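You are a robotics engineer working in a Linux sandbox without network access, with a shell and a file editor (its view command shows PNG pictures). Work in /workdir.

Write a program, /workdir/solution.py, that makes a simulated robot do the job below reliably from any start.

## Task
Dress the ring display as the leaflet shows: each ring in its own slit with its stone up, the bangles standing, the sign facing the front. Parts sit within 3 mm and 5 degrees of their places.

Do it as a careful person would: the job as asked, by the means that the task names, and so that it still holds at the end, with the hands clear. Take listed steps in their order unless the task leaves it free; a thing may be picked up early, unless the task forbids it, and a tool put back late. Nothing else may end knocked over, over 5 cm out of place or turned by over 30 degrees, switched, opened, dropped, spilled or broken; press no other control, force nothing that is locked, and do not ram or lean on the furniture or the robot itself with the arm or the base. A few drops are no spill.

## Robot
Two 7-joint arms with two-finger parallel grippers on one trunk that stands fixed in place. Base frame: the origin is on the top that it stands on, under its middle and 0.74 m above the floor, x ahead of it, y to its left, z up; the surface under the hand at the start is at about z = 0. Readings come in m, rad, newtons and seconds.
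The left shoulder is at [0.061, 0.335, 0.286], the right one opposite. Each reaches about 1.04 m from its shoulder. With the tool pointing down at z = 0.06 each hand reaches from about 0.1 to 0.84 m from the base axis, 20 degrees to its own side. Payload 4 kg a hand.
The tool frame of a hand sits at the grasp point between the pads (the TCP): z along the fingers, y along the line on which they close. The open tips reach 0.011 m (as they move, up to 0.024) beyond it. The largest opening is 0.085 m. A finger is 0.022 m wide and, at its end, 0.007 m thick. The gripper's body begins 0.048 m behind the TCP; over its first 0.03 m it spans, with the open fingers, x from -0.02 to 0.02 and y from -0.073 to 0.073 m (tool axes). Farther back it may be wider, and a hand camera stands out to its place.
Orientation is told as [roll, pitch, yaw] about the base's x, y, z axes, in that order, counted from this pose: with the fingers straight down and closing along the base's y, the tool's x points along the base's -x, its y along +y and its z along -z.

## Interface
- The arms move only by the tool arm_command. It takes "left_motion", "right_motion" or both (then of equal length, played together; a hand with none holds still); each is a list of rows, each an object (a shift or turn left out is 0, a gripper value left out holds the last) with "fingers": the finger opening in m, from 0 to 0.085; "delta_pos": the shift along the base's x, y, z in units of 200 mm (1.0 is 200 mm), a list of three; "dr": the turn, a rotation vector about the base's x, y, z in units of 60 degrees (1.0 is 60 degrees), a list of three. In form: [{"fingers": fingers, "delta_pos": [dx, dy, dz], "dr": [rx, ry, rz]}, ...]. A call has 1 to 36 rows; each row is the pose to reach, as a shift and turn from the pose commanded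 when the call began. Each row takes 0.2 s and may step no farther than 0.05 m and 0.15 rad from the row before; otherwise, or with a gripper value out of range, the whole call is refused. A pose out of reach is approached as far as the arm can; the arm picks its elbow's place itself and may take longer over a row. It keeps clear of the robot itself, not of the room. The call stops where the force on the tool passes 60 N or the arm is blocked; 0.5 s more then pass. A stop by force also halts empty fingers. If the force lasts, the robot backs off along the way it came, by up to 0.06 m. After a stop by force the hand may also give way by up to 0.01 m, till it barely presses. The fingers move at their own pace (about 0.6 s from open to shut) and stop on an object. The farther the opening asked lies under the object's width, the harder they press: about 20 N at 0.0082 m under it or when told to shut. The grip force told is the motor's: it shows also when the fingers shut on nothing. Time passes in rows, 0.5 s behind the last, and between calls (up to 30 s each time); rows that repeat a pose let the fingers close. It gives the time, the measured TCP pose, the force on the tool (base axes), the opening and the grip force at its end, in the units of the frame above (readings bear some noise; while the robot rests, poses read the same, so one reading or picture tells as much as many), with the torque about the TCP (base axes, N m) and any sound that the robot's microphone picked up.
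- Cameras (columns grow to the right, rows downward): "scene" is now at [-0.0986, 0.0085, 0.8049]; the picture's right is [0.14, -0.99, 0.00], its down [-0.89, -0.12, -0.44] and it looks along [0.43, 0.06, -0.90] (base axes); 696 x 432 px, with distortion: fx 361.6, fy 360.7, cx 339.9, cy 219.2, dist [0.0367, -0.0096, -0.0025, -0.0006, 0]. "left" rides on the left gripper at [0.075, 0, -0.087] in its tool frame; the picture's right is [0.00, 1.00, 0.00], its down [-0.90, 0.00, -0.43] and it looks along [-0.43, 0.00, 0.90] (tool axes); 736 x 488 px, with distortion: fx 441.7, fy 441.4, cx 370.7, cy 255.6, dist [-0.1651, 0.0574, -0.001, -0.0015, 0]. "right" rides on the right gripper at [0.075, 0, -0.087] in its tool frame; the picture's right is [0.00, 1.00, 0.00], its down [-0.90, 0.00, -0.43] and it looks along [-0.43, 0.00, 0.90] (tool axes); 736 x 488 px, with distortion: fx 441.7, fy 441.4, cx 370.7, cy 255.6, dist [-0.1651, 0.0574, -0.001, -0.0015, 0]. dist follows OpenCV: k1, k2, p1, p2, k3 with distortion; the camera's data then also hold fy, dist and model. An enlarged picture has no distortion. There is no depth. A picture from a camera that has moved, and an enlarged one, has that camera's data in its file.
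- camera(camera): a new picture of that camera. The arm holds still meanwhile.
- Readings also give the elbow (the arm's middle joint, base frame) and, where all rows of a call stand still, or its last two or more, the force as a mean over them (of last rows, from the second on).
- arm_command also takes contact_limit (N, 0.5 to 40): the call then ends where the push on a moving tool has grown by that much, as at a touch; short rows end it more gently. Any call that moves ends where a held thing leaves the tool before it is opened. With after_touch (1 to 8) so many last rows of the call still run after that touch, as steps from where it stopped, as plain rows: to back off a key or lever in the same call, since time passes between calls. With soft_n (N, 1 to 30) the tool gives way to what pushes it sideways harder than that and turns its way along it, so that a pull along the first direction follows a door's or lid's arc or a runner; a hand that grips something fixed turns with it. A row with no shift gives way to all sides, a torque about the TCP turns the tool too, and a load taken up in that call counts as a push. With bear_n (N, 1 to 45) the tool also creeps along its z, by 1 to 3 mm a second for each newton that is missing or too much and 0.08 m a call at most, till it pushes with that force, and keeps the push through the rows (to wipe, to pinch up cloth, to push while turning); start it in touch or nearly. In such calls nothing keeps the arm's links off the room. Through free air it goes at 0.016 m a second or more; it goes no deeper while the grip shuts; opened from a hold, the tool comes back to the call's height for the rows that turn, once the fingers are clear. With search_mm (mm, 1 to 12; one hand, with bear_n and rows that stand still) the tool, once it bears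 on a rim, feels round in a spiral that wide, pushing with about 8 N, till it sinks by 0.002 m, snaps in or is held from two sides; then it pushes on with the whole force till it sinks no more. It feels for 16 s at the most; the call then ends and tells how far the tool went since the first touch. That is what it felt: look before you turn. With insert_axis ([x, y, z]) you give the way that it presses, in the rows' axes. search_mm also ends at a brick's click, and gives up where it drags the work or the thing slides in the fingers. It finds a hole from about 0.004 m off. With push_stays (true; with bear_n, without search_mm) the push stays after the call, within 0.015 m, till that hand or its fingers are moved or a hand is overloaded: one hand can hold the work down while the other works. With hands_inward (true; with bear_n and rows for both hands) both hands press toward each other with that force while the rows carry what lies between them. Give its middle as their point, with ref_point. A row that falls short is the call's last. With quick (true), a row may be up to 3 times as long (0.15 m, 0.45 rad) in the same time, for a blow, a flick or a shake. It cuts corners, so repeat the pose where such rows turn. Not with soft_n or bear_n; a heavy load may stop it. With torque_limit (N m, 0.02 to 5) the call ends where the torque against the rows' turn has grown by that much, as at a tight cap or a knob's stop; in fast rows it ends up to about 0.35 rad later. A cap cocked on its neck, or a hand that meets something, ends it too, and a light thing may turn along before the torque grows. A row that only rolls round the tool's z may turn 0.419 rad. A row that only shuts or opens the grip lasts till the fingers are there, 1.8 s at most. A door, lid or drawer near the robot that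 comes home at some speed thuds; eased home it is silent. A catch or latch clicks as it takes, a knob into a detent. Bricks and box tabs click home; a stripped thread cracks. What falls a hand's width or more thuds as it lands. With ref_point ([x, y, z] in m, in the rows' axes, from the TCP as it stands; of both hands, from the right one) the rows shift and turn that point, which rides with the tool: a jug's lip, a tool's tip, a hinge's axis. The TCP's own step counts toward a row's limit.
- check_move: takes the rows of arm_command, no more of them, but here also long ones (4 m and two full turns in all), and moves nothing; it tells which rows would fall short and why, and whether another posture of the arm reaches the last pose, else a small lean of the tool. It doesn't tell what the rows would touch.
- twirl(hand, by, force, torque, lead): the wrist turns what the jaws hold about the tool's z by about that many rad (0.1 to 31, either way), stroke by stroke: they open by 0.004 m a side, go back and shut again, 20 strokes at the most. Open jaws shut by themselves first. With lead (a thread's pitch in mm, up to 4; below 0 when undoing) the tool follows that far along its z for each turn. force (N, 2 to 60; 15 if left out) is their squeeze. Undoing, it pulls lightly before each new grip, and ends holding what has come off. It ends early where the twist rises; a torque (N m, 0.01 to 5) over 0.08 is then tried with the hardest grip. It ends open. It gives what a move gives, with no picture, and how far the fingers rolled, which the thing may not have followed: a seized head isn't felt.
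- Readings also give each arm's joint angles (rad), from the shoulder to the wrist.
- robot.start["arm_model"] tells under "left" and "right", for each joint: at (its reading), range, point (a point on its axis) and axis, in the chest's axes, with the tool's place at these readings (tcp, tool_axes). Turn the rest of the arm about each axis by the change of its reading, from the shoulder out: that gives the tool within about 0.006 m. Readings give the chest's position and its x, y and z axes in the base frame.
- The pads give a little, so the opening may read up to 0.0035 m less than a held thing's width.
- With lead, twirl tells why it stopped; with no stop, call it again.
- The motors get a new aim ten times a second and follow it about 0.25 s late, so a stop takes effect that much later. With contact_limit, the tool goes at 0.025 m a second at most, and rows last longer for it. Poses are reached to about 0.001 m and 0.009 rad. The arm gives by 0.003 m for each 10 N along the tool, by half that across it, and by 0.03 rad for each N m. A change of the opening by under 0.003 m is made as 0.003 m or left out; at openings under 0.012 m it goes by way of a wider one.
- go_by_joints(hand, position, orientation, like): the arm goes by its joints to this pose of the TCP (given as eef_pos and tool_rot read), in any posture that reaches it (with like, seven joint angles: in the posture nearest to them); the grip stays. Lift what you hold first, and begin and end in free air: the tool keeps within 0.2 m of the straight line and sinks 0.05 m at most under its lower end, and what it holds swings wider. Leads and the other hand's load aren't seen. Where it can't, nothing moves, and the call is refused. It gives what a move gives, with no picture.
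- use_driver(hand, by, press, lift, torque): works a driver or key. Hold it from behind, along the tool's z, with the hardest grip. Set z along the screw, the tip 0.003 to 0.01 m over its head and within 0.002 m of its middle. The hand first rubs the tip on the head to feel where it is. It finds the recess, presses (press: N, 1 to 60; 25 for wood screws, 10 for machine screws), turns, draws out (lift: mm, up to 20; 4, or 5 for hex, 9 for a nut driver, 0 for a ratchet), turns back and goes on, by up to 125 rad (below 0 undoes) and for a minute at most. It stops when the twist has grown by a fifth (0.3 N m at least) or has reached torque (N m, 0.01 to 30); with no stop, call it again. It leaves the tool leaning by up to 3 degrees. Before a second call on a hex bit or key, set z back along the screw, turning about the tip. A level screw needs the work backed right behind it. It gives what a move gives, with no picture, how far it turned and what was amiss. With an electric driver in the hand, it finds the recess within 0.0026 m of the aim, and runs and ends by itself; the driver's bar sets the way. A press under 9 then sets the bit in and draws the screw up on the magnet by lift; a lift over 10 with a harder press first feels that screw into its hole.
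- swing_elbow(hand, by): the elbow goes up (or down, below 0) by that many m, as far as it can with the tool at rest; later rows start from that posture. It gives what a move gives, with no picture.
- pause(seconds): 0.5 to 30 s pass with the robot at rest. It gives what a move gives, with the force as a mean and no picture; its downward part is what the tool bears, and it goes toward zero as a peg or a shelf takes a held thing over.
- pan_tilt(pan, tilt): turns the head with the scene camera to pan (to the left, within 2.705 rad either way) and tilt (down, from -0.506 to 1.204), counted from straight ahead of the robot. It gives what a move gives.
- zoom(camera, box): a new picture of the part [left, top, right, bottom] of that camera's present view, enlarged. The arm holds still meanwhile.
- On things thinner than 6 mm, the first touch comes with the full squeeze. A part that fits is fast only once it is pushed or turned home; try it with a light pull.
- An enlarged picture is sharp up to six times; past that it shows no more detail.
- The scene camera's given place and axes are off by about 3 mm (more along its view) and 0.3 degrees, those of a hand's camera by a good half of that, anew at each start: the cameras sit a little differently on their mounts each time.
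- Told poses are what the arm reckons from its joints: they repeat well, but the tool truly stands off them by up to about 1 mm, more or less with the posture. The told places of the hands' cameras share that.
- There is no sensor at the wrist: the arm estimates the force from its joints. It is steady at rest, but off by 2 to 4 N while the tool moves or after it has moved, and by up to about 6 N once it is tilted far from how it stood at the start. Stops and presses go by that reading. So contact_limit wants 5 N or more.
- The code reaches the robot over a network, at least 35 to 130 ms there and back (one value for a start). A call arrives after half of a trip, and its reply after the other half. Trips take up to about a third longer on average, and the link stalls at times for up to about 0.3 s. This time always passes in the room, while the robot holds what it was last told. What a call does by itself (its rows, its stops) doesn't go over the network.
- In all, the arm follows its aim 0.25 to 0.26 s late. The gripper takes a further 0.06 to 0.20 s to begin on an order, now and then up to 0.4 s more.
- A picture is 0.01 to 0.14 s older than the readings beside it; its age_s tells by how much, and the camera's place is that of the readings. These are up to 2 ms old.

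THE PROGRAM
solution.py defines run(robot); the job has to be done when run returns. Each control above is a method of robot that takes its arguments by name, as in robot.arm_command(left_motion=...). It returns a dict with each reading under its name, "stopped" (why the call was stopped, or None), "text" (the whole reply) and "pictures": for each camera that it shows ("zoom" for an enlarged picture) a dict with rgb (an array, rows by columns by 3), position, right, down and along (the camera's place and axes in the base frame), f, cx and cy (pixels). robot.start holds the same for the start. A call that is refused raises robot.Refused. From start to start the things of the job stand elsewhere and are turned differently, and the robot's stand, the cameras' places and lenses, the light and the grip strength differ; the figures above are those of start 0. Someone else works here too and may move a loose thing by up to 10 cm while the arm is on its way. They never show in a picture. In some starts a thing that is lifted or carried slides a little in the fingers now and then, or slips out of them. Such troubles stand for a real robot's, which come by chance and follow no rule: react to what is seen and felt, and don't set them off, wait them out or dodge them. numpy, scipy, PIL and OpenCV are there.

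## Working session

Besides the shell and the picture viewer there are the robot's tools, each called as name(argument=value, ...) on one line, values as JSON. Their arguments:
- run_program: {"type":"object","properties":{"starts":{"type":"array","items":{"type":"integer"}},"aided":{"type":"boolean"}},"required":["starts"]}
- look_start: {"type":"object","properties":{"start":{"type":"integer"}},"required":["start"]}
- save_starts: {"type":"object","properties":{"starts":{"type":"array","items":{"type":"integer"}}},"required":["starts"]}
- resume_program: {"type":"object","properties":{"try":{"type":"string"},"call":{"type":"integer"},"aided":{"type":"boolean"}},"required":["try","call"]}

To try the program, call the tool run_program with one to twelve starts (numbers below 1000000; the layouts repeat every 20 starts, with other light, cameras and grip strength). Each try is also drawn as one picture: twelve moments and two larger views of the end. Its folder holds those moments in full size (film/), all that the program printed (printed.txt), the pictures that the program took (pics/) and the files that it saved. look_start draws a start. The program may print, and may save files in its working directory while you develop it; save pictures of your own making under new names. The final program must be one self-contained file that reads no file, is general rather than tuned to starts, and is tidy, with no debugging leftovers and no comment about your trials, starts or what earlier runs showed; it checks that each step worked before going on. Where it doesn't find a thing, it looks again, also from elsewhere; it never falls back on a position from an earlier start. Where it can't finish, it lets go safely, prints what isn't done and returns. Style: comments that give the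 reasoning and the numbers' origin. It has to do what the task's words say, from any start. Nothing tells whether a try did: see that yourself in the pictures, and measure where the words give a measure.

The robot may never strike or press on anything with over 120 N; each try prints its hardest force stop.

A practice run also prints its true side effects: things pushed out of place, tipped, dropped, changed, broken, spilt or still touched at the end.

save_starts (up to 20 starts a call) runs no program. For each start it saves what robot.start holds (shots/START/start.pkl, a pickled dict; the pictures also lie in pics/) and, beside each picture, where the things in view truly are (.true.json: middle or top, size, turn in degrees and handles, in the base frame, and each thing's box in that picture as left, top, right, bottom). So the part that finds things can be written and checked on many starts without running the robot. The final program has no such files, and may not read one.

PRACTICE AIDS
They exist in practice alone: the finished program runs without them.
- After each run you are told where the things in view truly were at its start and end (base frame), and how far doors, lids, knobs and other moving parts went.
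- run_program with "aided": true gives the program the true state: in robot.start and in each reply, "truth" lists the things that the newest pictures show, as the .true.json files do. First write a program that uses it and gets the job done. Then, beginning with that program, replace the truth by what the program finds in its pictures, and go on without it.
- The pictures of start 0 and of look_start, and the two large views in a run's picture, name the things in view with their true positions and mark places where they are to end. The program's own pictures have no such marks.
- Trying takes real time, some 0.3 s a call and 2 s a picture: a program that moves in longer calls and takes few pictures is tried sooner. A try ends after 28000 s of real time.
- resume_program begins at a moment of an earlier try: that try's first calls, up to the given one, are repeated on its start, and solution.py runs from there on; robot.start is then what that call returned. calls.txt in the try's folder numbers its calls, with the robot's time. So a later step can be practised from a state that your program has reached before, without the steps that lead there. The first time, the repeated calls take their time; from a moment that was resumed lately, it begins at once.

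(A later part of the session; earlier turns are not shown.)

```bash
cd /workdir/dev && cat t52.py; cat t51.py; cat probe_tilts.py; cat x3.py; cat x2.py
```

```text
# measure every part in the last survey of each try: offset from its place (mm) / angle (deg)
from t51 import *
DEG=S.DEG
def measure(d):
    tiles=last_views(d)
    v=S.overhead(tiles,S.WORK_AREA,20,0.7)
    T=S.Table(None)
    best=None
    for y in (-100,0,50):
        T.stand.pose=S.pose((268,y,S.DECK_TOP))
        for p in T.parts: p.pose=p.place.pose
        f=S.fit(S.STAND,[v],T.stand.pose,7,DEG,T.parts,60)
        if best is None or f.score>best.score: best=f
    T.stand.pose=best.pose
    for p in T.parts: p.pose=p.place.pose
    x,y=best.pose[:2,3]
    o=S.overhead(tiles,(x-80,y-130,x+110,y+130),35,0.45)
    f=S.fit(S.STAND,[o],T.stand.pose,0.7,0.2*DEG,T.parts,20); T.stand.pose=f.pose
    for p in T.parts: p.pose=p.place.pose
    ideal={p:p.pose for p in T.parts}
    out=[]
    for p in T.parts:
        k=p.kind; seat=p.place.pose
        play=np.array(k.play,float)
        if p.sort=='ring': play[:2]=0.5
        f=S.fit(p.shape,[o],seat,play[:3],play[3:]*DEG,T.near(seat[:3,3],p),60,seat[:3,:3])
        p.pose=f.pose
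        r=S.rotvec(S.inv(ideal[p])@f.pose)/DEG
        if p.sort=='bangle': r[0]=0
        out.append((p.name,S.norm((f.pose-ideal[p])[:3,3]),S.norm(r),f.quality,r))
    return out
if __name__=='__main__':
    from multiprocessing import Pool
    ds=sorted(glob.glob('/workdir/runs/%s*'%sys.argv[1]))
    for d,out in zip(ds,Pool(4).map(measure,ds)):
        print(os.path.basename(d),'max mm %.1f'%max(o[1] for o in out),'| deg:',' '.join('%s%.1f'%(o[0][:3],o[2]) for o in out),'| minq %.2f'%min(o[3] for o in out))
# montage of the deck in the last survey of each try
import sys,glob,json,os,numpy as np,cv2
sys.path.insert(0,'/workdir/dev')
import importlib.util
sp=importlib.util.spec_from_file_location('S','/workdir/dev/final_a.py'); S=importlib.util.module_from_spec(sp); sys.modules['S']=S; sp.loader.exec_module(S)
from PIL import Image
def pic(f):
    j=json.load(open(f[:-4]+'.json')); j['rgb']=np.array(Image.open(f).convert('RGB')); return j
def last_views(d):
    fs=sorted(glob.glob(d+'/pics/*_zoom.png'),key=lambda f:int(os.path.basename(f).split('_')[0]))[-8:]
    return [S.View.of(pic(f)) for f in fs]
if __name__=='__main__':
    ims=[]
    for d in sorted(glob.glob('/workdir/runs/%s*'%sys.argv[1])):
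        tiles=last_views(d)
        v=S.overhead(tiles,S.WORK_AREA,20,0.7)
        g=S.sweep(S.DECK,v,S.pose(S.DECK_TOP*S.Z,np.arange(-10,11,5)[:,None]*S.DEG*S.Z),8)[:3]
        f=S.fit(S.STAND,[v],g,5,S.DEG)
        x,y=f.pose[:2,3]
        o=S.overhead(tiles,(x-75,y-120,x+100,y+120),35,0.5).rgb.copy()
        o=np.clip(o*1.0/np.percentile(o,99,axis=(0,1))*255,0,255).astype(np.uint8)[:348,:478]
        cv2.putText(o,os.path.basename(d),(4,14),0,0.5,(255,255,0),1); ims.append(o)
    while len(ims)%3: ims.append(0*ims[0])
    Image.fromarray(np.vstack([np.hstack(ims[i:i+3]) for i in range(0,len(ims),3)])).save('/workdir/v/a.png')
def run(robot):
    seen = {}
    for box in ([260, 130, 440, 250], [290, 150, 400, 225], [330, 150, 460, 230]):
        tr = robot.zoom(camera="scene", box=box)["truth"]
        for x in (tr["things"] if isinstance(tr, dict) else tr):
            seen[x["name"], round(x["centre"][1], 2)] = x
    print("; ".join("%s %s" % (k[0].replace(" cocktail ring", ""), x.get("tilt")) for k, x in seen.items()))

# ---- development only: all but the sign count as done
_RESUME, _TMAX = "none", 1700
_init = Table.__init__
def _i(self, robot):
    _init(self, robot)
    self.stand.pose = pose((268, 0, DECK_TOP))
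    for p in self.parts[:-1]: p.pose = p.place.pose; p.done = True
Table.__init__ = _i
_cmd = Arm.command
def _c(self, rows, **o):
    r = _cmd(self, rows, **o)
    if self.pose[2, 3] < 45 and _J[0].table.parts[-1].pose is not None:
        ends = apply(self.pose, np.array([[0, s * (self.gap / 2 + 3), tip(self.gap)] for s in (1, -1)]))[:, 2]
        _note('    cmd', len(rows), rows[-1].get('fingers', ''), 'gap %.1f tips z' % self.gap, ends, 'aimz %.1f z %.1f' % (self.aim[2, 3], self.pose[2, 3]), 'F', self.force, (r or '')[:30])
    return r
Arm.command = _c
def experiment(robot):
    J = Job(Controls(robot)); _J.append(J); T = J.table; sign = T.parts[-1]
    J.survey()
    for a in J.arms: J.calibrate(a)
    res = []
    for i in range(12):
        try:
            if sign.pose is None: J.survey()
            for a in J.arms: a.failed = []
            grips = [g for g in (T.suited(sign, g) for g in sign.kind.grips if g.flat) if g.width == (70, 70, 75)[i % 3] and g.cost < 3.1]
            taking = J.planner.rate(sign, sign.pose[None], grips)[:, 0] + [[50 * (i // 2 % 2)], [0]] + [[0], [25]]
            k, g = np.unravel_index(taking.argmin(), taking.shape); arm = J.arms[k]
            J.take(sign, Plan(arm, grips[g], None, 0))
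            here = arm.aim
            arm.go(nudged(here, (0, 0, 40)), 20); arm.go(nudged(here, (0, 0, 40), (0.5, 0, 0)), 20); arm.go(nudged(here, (0, 0, 40), (0, 0.5, 0)), 20); arm.go(here, 20)
            arm.go(nudged(here, -45 * Z), 3, TOUCH); J.release(arm); res.append(arm.side[0] + ' ok')
        except Trouble as e: res.append(str(e))
    print(res)

# ---- development only: all but the sign count as done
_RESUME, _TMAX = "none", 1700
_init = Table.__init__
def _i(self, robot):
    _init(self, robot)
    self.stand.pose = pose((268, 0, DECK_TOP))
    for p in self.parts[:-1]: p.pose = p.place.pose; p.done = True
Table.__init__ = _i
_cmd = Arm.command
def _c(self, rows, **o):
    r = _cmd(self, rows, **o)
    if self.pose[2, 3] < 45 and _J[0].table.parts[-1].pose is not None:
        ends = apply(self.pose, np.array([[0, s * (self.gap / 2 + 3), tip(self.gap)] for s in (1, -1)]))[:, 2]
        _note('    cmd', len(rows), rows[-1].get('fingers', ''), 'gap %.1f tips z' % self.gap, ends, 'aimz %.1f z %.1f' % (self.aim[2, 3], self.pose[2, 3]), 'F', self.force, (r or '')[:30])
    return r
Arm.command = _c
```

```bash
cd /workdir && cat src/90_job.py
```

```text
# ---------------------------------------------------------------- the job

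TALLEST = 85    # the top of the sign
TOUCH = 6       # N; the force reading wanders by up to 4 while the tool moves
PATIENCE = 12   # tries at one part before the others get their turn
ROUNDS = 2      # of such tries, before it is given up
# The slots leave about 0.6 mm a side, so a part that misses is tried again that much aside.
ASIDE = ((0, 0), (0, 0), (0.6, 0), (-0.6, 0), (0, 0.7), (0, -0.7))


def worked(action, *arguments):
    """Try an action. A picture with nothing to make out in it may end in a ValueError."""
    try:
        action(*arguments)
    except (Trouble, ValueError) as trouble:
        print(f"Setback: {trouble}.")
        return False
    return True


class Job:
    def __init__(self, robot):
        self.table = Table(robot)
        self.arms = [Arm(robot, side) for side in ("left", "right")]
        self.planner = Planner(self.table, self.arms)
        self.fumbles = 0    # steps that have not rid the fingers of what they hold

    # ---- getting about

    def other(self, arm):
        return self.arms[arm is self.arms[0]]

    def obstacles(self, arm, without=None):
        other = self.other(arm)
        return np.vstack([self.table.obstacles(without or arm.load), placed_boxes(other.pose, hand_boxes(other.gap))])

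    def travel(self, arm, *goals):
        """Go to the first of the goals to which there is a way."""
        if arm.parked:
            arm.go_by_joints(READY)
        for goal in goals:
            poses = arm.route(goal, self.obstacles(arm))
            if poses is not None:
                return arm.journey(poses)
            arm.failed.append(goal)
        if arm.aim[2, 3] < 200:
            # Backing out gives the next try more room to start from.
            arm.go(arm.aim @ pose(-25 * Z), 10, 2 * TOUCH)
        raise Trouble(f"no way for the {arm.side} arm")

    def park(self, arm):
        if not arm.parked:
            ready = arm.station(READY)
            self.travel(arm, ready, nudged(ready, (-40, 0, 20)), nudged(ready, (0, ready[1, 3], 20)))
            arm.go_by_joints(PARKED)

    def calibrate(self, arm):
        """Before an arm's first work its camera is checked against its fingers and the deck."""
        self.park(self.other(arm))
        arm.fingers(OPEN)
        self.travel(arm, *[self.table.stand.pose @ pose((x, 0, z), turn * Z) @ DOWN
                           for turn in (np.pi, 0) for x, z in ((-10, 75), (30, 110))])
        for gap in (OPEN, 60, 40):
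            arm.fingers(gap)
            picture = arm.picture()
            if arm.calibrate(picture):
                break
        view = arm.view(picture)
        if not self.anchor(arm, view, 5):
            arm.go(nudged(arm.aim, (10, 10, 10)))
            raise Trouble(f"the {arm.side} camera does not make out the deck")
        arm.white = self.table.deck_colour(view)

    # ---- seeing

    def hiding(self, arm, part):
        """What may hide some of a part from an arm's camera."""
        other = self.other(arm)
        hand = [] if other.parked else [Thing("hand", Shape([BAND], finger_boxes(other.gap)), other.pose)]
        return self.table.near(part.pose[:3, 3], part) + hand

    def anchor(self, arm, view, slack=1.2):
        """Bring the view and the arm's readings into agreement with the stand, if enough of it shows."""
        stand = self.table.stand
        others = [part for part in self.table.parts if part.pose is not None and apart(part.pose, arm.pose)[0] < 250]
        found = fit(STAND, [view], stand.pose, slack, 0.25 * DEG, others, tries=int(10 * slack))
        if found.quality < 0.45 or found.coverage < 0.08:
            return False
        correction = stand.pose @ inv(found.pose)
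        view.camera = correction @ view.camera
        arm.shift((correction @ arm.pose - arm.pose)[:3, 3])
        return True

    def look(self, arm):
        view = arm.look()
        self.anchor(arm, view)
        return view

    def see(self, arm, part, views, shift, turn, final=True):
        """Measure a part in an arm's views. If it is not there and the look is final, it is lost."""
        def merit(found):
            return found.score + sum(TINT / 3 * part.match(view, found.pose) for view in views)

        others, kind = self.hiding(arm, part), part.kind
        fits = [fit(part.shape, views, part.pose, shift, turn, others, 60)]
        # A seat or the ground fixes a part better than a picture can, unless the picture speaks against that.
        seats = [seat.pose for seat in self.table.seats(part) if apart(seat.pose, part.pose)[0] < 7]
        if seats:
            rolled = [fit(part.shape, views, guess, kind.play[:3], np.array(kind.play[3:]) * DEG,
                          others, 12, seats[0][:3, :3]) for guess in part.seated(seats[0])]
            fits.append(max(rolled, key=merit))
        elif part not in self.held():
            lying = self.table.lying(part, fits[0].pose)
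            distance, angle = apart(lying, fits[0].pose)
            if distance < 4 and angle < 15 * DEG:
                fits.append(fit(part.shape, views, lying, (2, 2, 0.4), np.array([0.7, 0.7, 4]) * DEG, others))
        found = fits[-1] if merit(fits[-1]) > merit(fits[0]) - 0.03 * len(views) else fits[0]
        if seats:
            # The hand's shadow shifts all colours, so the part need only look more like itself than like its fellows.
            likes = {other: max(other.match(view, found.pose) for view in views)
                     for other in self.table.parts if other.shape is part.shape}
            mistaken = likes[part] < 0.5 * max(likes.values())
        else:
            mistaken = found.evenness < 0.3
        # Sunk in its recess, a host shows fewer clear edges.
        least = kind.least * (0.8 if seats and not kind.homes else 1)
        if mistaken or part.bare(views[0], found.pose) or found.quality < least or found.coverage < 0.15:
            if final and part not in self.held():
                part.miss()
            raise Trouble(f"the {part.name} is not where it was")
        part.settle(found.pose)

    def see_host(self, arm, host, view):
        """A host has some play in its own place, and is pushed about by what goes into it."""
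        if host is not self.table.stand:
            found = fit(host.shape, [view], host.pose, (0.6, 0.6, 0.02), np.array([0.02, 0.02, 0.7]) * DEG,
                        self.hiding(arm, host))
            if found.coverage > 0.1 and found.quality > 0.8 * host.kind.least:
                host.pose = found.pose
            elif found.coverage > 0.3:
                host.lose()
                raise Trouble(f"the {host.name} is not where it was")

    def see_load(self, arm, view):
        """Measure how the part lies in the fingers. They fix it sideways, but it can slide and swing."""
        part, axes = arm.load, arm.pose[:3, :3]
        if part.kind is BANGLES and arm.gap < 10:
            return  # Edge on it shows too little; and being round, it finds its own way into the slot.
        pivot = apply(inv(arm.hold), (tip(arm.gap) - 3) * Z[None])[0]

        def near(guesses, slide, tilt, tries):
            return fit(part.shape, [view], guesses, (slide, 0.3, slide), np.array([part.kind.askew, tilt, 2]) * DEG,
                       (), tries, axes, pivot)

        close, wide = near(part.pose, 1, 2, 24), near(part.pose @ part.kind.twists, 5, 10, 120)
        # The grip is trusted unless the picture clearly speaks against it, and less with every fumble.
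        found = wide if wide.score > close.score + 0.04 - 0.015 * self.fumbles else close
        if found.quality < part.kind.least:
            slid = [nudged(part.pose @ pose(pivot), axes @ (x, 0, 3), axes @ Y * tilt * DEG) @ pose(-pivot)
                    for x in np.array([-0.4, 0, 0.4]) * part.shape.radius for tilt in range(-60, 61, 20)]
            found = max(found, near(slid, 5, 10, 126), key=lambda one: one.score)
        if found.quality < 0.8 * part.kind.least:
            raise Trouble(f"the {part.name} is not to be seen between the fingers")
        arm.hold, part.pose = inv(arm.pose) @ found.pose, found.pose

    def bring(self, arm, at):
        """Carry the load to a pose and measure it there. Returns the view."""
        tool = at @ inv(arm.hold)
        self.travel(arm, tool @ pose((0, 5, -10)))
        earlier = arm.look()
        arm.go(tool, 5, TOUCH)
        view = self.look(arm)
        # What has kept its place in the picture moves with the hand.
        self.see_load(arm, view.keeping(steady(view, earlier)))
        return view

    def survey(self):
        for arm in self.arms:
            self.park(arm)
        self.table.survey()

    def find(self, part):
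        """Survey the table; if the part does not show, go over the table with a hand's camera."""
        self.survey()
        last = HUB if part.last is None else part.last[:2, 3]
        spots = sorted(grid((220, 400), range(-450, 451, 180), [0])[:, :2], key=lambda spot: norm(spot - last))
        for spot in [last] + spots:
            if part.pose is None:
                self.search_from(*spot)
        if part.pose is None:
            part.tries += PATIENCE - 2
            raise Trouble(f"the {part.name} is not to be found")

    def hover(self, x, y, z):
        """Bring the hand that gets there best to a point, or near it, for a look. Returns its arm, or None."""
        shifts, yaws, _ = grid((0, 30, 60), np.arange(8) * np.pi / 4, [0]).T
        inward = unit(np.array([HUB[0] - x, HUB[1] - y, 0]))
        tools = pose((x, y, z) + np.outer(shifts, inward), np.outer(yaws, Z)) @ DOWN
        costs = np.array([arm.effort(tools) + 2 * arm.parked + shifts / 8 for arm in self.arms])
        costs[:, hand_room(tools, OPEN, self.table.obstacles()) < 5] = np.inf
        if np.isinf(costs).all():
            return None
        which, tool = np.unravel_index(costs.argmin(), costs.shape)
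        arm = self.arms[which]
        self.park(self.other(arm))
        arm.fingers(OPEN)
        self.travel(arm, tools[tool])
        return arm

    def search_from(self, x, y):
        with suppress(Trouble):
            if arm := self.hover(x, y, 170):
                self.table.search(overhead([self.look(arm)], (x - 220, y - 220, x + 220, y + 220), 20, 0.7))

    def inspect(self, part):
        """Measure a part from two sides, without taking it."""
        if arm := self.hover(*part.pose[:2, 3], TALLEST + 35):
            views = [self.look(arm)]
            self.travel(arm, *nudged(arm.aim, np.outer((35, -35), Y)))
            self.see(arm, part, views + [self.look(arm)], 3, 12 * DEG)

    # ---- handling

    def check_room(self, arm, part, tool, gap):
        room, reach = hand_room(tool[None], gap, self.obstacles(arm, part))[0], arm.posture(tool[None])[0]
        if room < 0.3 - part.daring or reach < -8:
            arm.failed.append(tool)
            raise Trouble(f"no room or no reach for the hand at the {part.name}")

    def approach(self, arm, part, grip):
        """Come up to the part in two steps, measuring it at each. Returns the tool's pose
        for the grip, or None if the part turns out to sit in its place."""
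        gap = opening(part.pose @ grip.tool, grip.width, self.obstacles(arm, part))
        # How far the tool has to stand back for the fingertips to be clear of the part.
        outline = np.vstack([corners(solid) for solid in part.shape.solids])
        clear = min(tip(gap) - apply(inv(grip.tool), outline)[:, 2].min(), 25) + 5
        # The first look is from above all that stands on the table, in case the part is not as
        # it seemed, and from one side, since a bangle or the sign shows only its edge from the grip.
        tool = part.pose @ grip.tool @ pose(-(clear + 20) * Z)
        tool = nudged(tool, max(TALLEST + tip(gap) + 15 - tool[2, 3], 0) * Z)
        looks = tool @ pose(np.outer((30, -30, 0), Y))
        self.travel(arm, *looks[np.argsort(arm.effort(looks) + (0, 0, 3))])
        arm.fingers(gap)
        views = [self.look(arm)]
        self.see(arm, part, views, 3, 7 * DEG)
        if not part.done:
            self.travel(arm, self.reach_for(arm, part, grip, gap) @ pose(-clear * Z))
            self.see(arm, part, views + [arm.look()], 1, 3 * DEG)
        return None if part.done else self.reach_for(arm, part, grip, gap)

    def reach_for(self, arm, part, grip, gap):
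        """The tool's pose for a grip on the part as it was seen last, if that grip still suits."""
        grip = self.table.suited(part, grip)
        tool = part.pose @ grip.tool
        if apart(tool, arm.aim)[1] > 20 * DEG or np.isinf(grip.cost):
            raise Trouble(f"the {part.name} lies otherwise than it seemed to")
        self.check_room(arm, part, tool, gap)
        return tool

    def give_up_grip(self, arm, tool, why):
        arm.failed.append(tool)
        arm.go(arm.aim @ pose(-25 * Z), 10)
        raise Trouble(why)

    def grasp(self, arm, part, grip, tool):
        gap = arm.gap
        # The fingertips swing forward as they shut.
        swing_out = tip(grip.width) - tip(gap)
        touched = arm.go(tool @ pose((swing_out + 2.5) * grip.flat * Z), 2, TOUCH)
        if touched and (inv(arm.pose) @ tool)[2, 3] > 1.5:
            self.give_up_grip(arm, tool, f"the fingers met something on their way to the {part.name}")
        if touched or grip.flat:
            # Unless they stay on the ground, they ride up over the edge of a flat part.
            back = 0.7 * swing_out if grip.flat else swing_out + 0.5
            arm.go(arm.aim @ pose(((inv(arm.aim) @ arm.pose)[2, 3] - back) * Z))
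        else:
            arm.trim(tool, TOUCH)
            if apart(tool, arm.pose)[0] > 1.8 + 0.3 * part.tries:
                self.give_up_grip(arm, tool, f"the hand does not get to the {part.name}")
        arm.fingers(0)
        if not max(grip.width - 3.5, 0.8) < arm.gap < grip.width + 2:
            arm.fingers(gap)
            self.give_up_grip(arm, tool, f"the fingers did not shut on the {part.name} as they should")
        # The fingers centre the part and square it to themselves.
        hold, meant = inv(arm.pose) @ part.pose, inv(tool) @ part.pose
        arm.hold = nudged(hold, (meant - hold)[1, 3] * Y, swing(hold[:3, :3] @ meant[1, :3], Y))
        arm.load, arm.shut_at, part.daring = part, arm.gap, 0

    def take(self, part, plan):
        """Take the part and lift it: slowly out of its slot, then above whatever may lie about."""
        arm = plan.arm
        self.park(self.other(arm))
        tool = self.approach(arm, part, plan.grip)
        if tool is not None:
            self.grasp(arm, part, plan.grip, tool)
            part.tries += 1
            lowest = apply(part.pose, corners(part.shape.bounds))[:, 2].min()
            arm.go(nudged(arm.aim, 14 * Z), 4)
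            arm.go(nudged(arm.aim, max(30 - lowest, 8) * Z), 15)

    def release(self, arm):
        """Open by the least step first: while the part settles, the fingers keep it from toppling."""
        gap = opening(arm.pose, arm.gap + 1, self.obstacles(arm))
        arm.load = None
        arm.fingers(*[arm.gap + 3.4] * 5, max(gap, 13))
        arm.go(arm.aim @ pose(-30 * Z), 10)

    def sound(self, arm, at_rim):
        """Edge on, the camera cannot tell how far a sign or a bangle has slid down in the
        fingers. A touch on the rim beside its slot can."""
        beside = at_rim @ pose((arm.gap + 2.5) * X)
        arm.go(nudged(beside, 18 * Z) @ inv(arm.hold), 4, TOUCH)
        if arm.go(nudged(beside, -4 * Z) @ inv(arm.hold), 1.5, TOUCH):
            arm.hold = inv(arm.pose) @ nudged(arm.load.pose, (beside - arm.load.pose)[2, 3] * Z)
        arm.go(nudged(beside, 18 * Z) @ inv(arm.hold), 5)

    def put(self, plan):
        """Bring the load into the place, let it go and see how it sits."""
        arm, part, place = plan.arm, plan.arm.load, plan.place
        turn = inv(nudged(place.pose, place.drop * Z)) @ plan.goal

        def above(height):
            return nudged(place.pose @ turn, (*ASIDE[self.fumbles], height))

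        view = self.bring(arm, above(place.depth + 12))
        self.see_host(arm, place.host, view)
        distance, angle = apart(above(place.depth + 12), part.pose)
        if distance > 5 or angle > 7 * DEG:
            raise Trouble(f"the {part.name} has slid in the fingers")
        gap = arm.gap
        self.check_room(arm, part, above(place.drop) @ inv(arm.hold), gap + 4)
        if not arm.go(above(place.depth + 4) @ inv(arm.hold), 4, TOUCH):
            arm.go(above(place.drop or -3) @ inv(arm.hold), 1.5, TOUCH)
        # Halfway in, a part is sure to be in its slot. A ring that slides changes the opening.
        slid = part.sort == "ring" and abs(arm.gap - gap) > 0.15
        if slid or part.pose[2, 3] > above(max(place.drop + place.depth, 5) / 2)[2, 3]:
            arm.go(above(place.depth + 12) @ inv(arm.hold), 5)
            if part.kind in (SIGNS, BANGLES):
                self.sound(arm, above(place.depth))
            raise Trouble(f"the {part.name} did not go in")
        self.release(arm)
        part.pose = nudged(part.pose, -place.drop * Z)
        view = self.look(arm)
        self.see_host(arm, place.host, view)
        self.see(arm, part, [view], 1.2, 3 * DEG, final=False)

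    def hand_over(self, plan):
        giver, taker, part = plan.arm, self.other(plan.arm), plan.arm.load
        self.bring(giver, plan.goal)
        self.grasp(taker, part, plan.next_grip, self.approach(taker, part, plan.next_grip))
        self.release(giver)
        self.park(giver)

    def set_down(self, arm):
        """Lower the load, however it hangs, onto open felt until it touches, and let it go."""
        part = arm.load
        with suppress(Trouble):
            self.park(self.other(arm))
            self.travel(arm, *[nudged(arm.aim, spot + (part.shape.radius + 15) * Z - part.pose[:3, 3], turn * DEG * Z)
                               for turn in (0, 40, -40) for spot in self.planner.open_spots(part)])
        with suppress(Trouble):
            arm.go(nudged(arm.aim, -part.pose[2, 3] * Z), 3, TOUCH)
        if arm.load:
            self.release(arm)
        part.lose()

    # ---- the whole

    def held(self):
        return [arm.load for arm in self.arms if arm.load]

    def next_part(self):
        """The part in hand, else the first of the leaflet's that can be got on with."""
        waiting = [part for part in self.table.parts if not part.done and part.tries < ROUNDS * PATIENCE
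                   and (part.pose is None or self.table.ready(part))]
        return min(self.held() or waiting, key=lambda part: part.tries // PATIENCE, default=None)

    def step(self, part):
        """Do the next thing for a part, from whatever state it is in."""
        holders = [arm for arm in self.arms if arm.load is part]
        plan = None if part.pose is None else self.planner.plan(part)
        if holders and (not plan or self.fumbles >= len(ASIDE)):
            self.set_down(holders[0])
        elif holders:
            self.park(self.other(plan.arm))
            (self.put if plan.place else self.hand_over)(plan)
        elif plan:
            self.take(part, plan)
        elif part.pose is None:
            self.find(part)
        else:
            self.inspect(part)
            if part.daring == 3 and not part.done:
                part.miss()     # What no grip can reach may be a trick of the pictures.
            part.daring = min(part.daring + 0.8, 3)
            raise Trouble(f"no room for the fingers at the {part.name}")

    def work(self):
        sign = latest = self.table.parts[-1]
        while part := self.next_part():
            was_held, latest = bool(self.held()), part
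            if not worked(self.step, part):
                part.tries += 1
            self.fumbles = self.fumbles + 1 if was_held and self.held() else 0
        if latest is not sign:
            sign.done = False   # It may have crept meanwhile, so it gets another look.

    def insist(self, action, *arguments):
        """Try an action a few times over. Returns whether it worked."""
        return any(worked(action, *arguments) for _ in range(4))

    def run(self):
        if self.insist(self.survey) and all(self.insist(self.calibrate, arm) for arm in self.arms):
            # A survey with the hands clear tells whether everything has stayed where it was put.
            for _ in range(8):
                self.work()
                if self.insist(self.survey) and not self.next_part():
                    break
        undone = [part.name for part in self.table.parts if not part.done]
        print(f"Not done: {', '.join(undone)}." if undone else "The display is dressed.")


def run(robot):
    Job(Controls(robot)).run()
```

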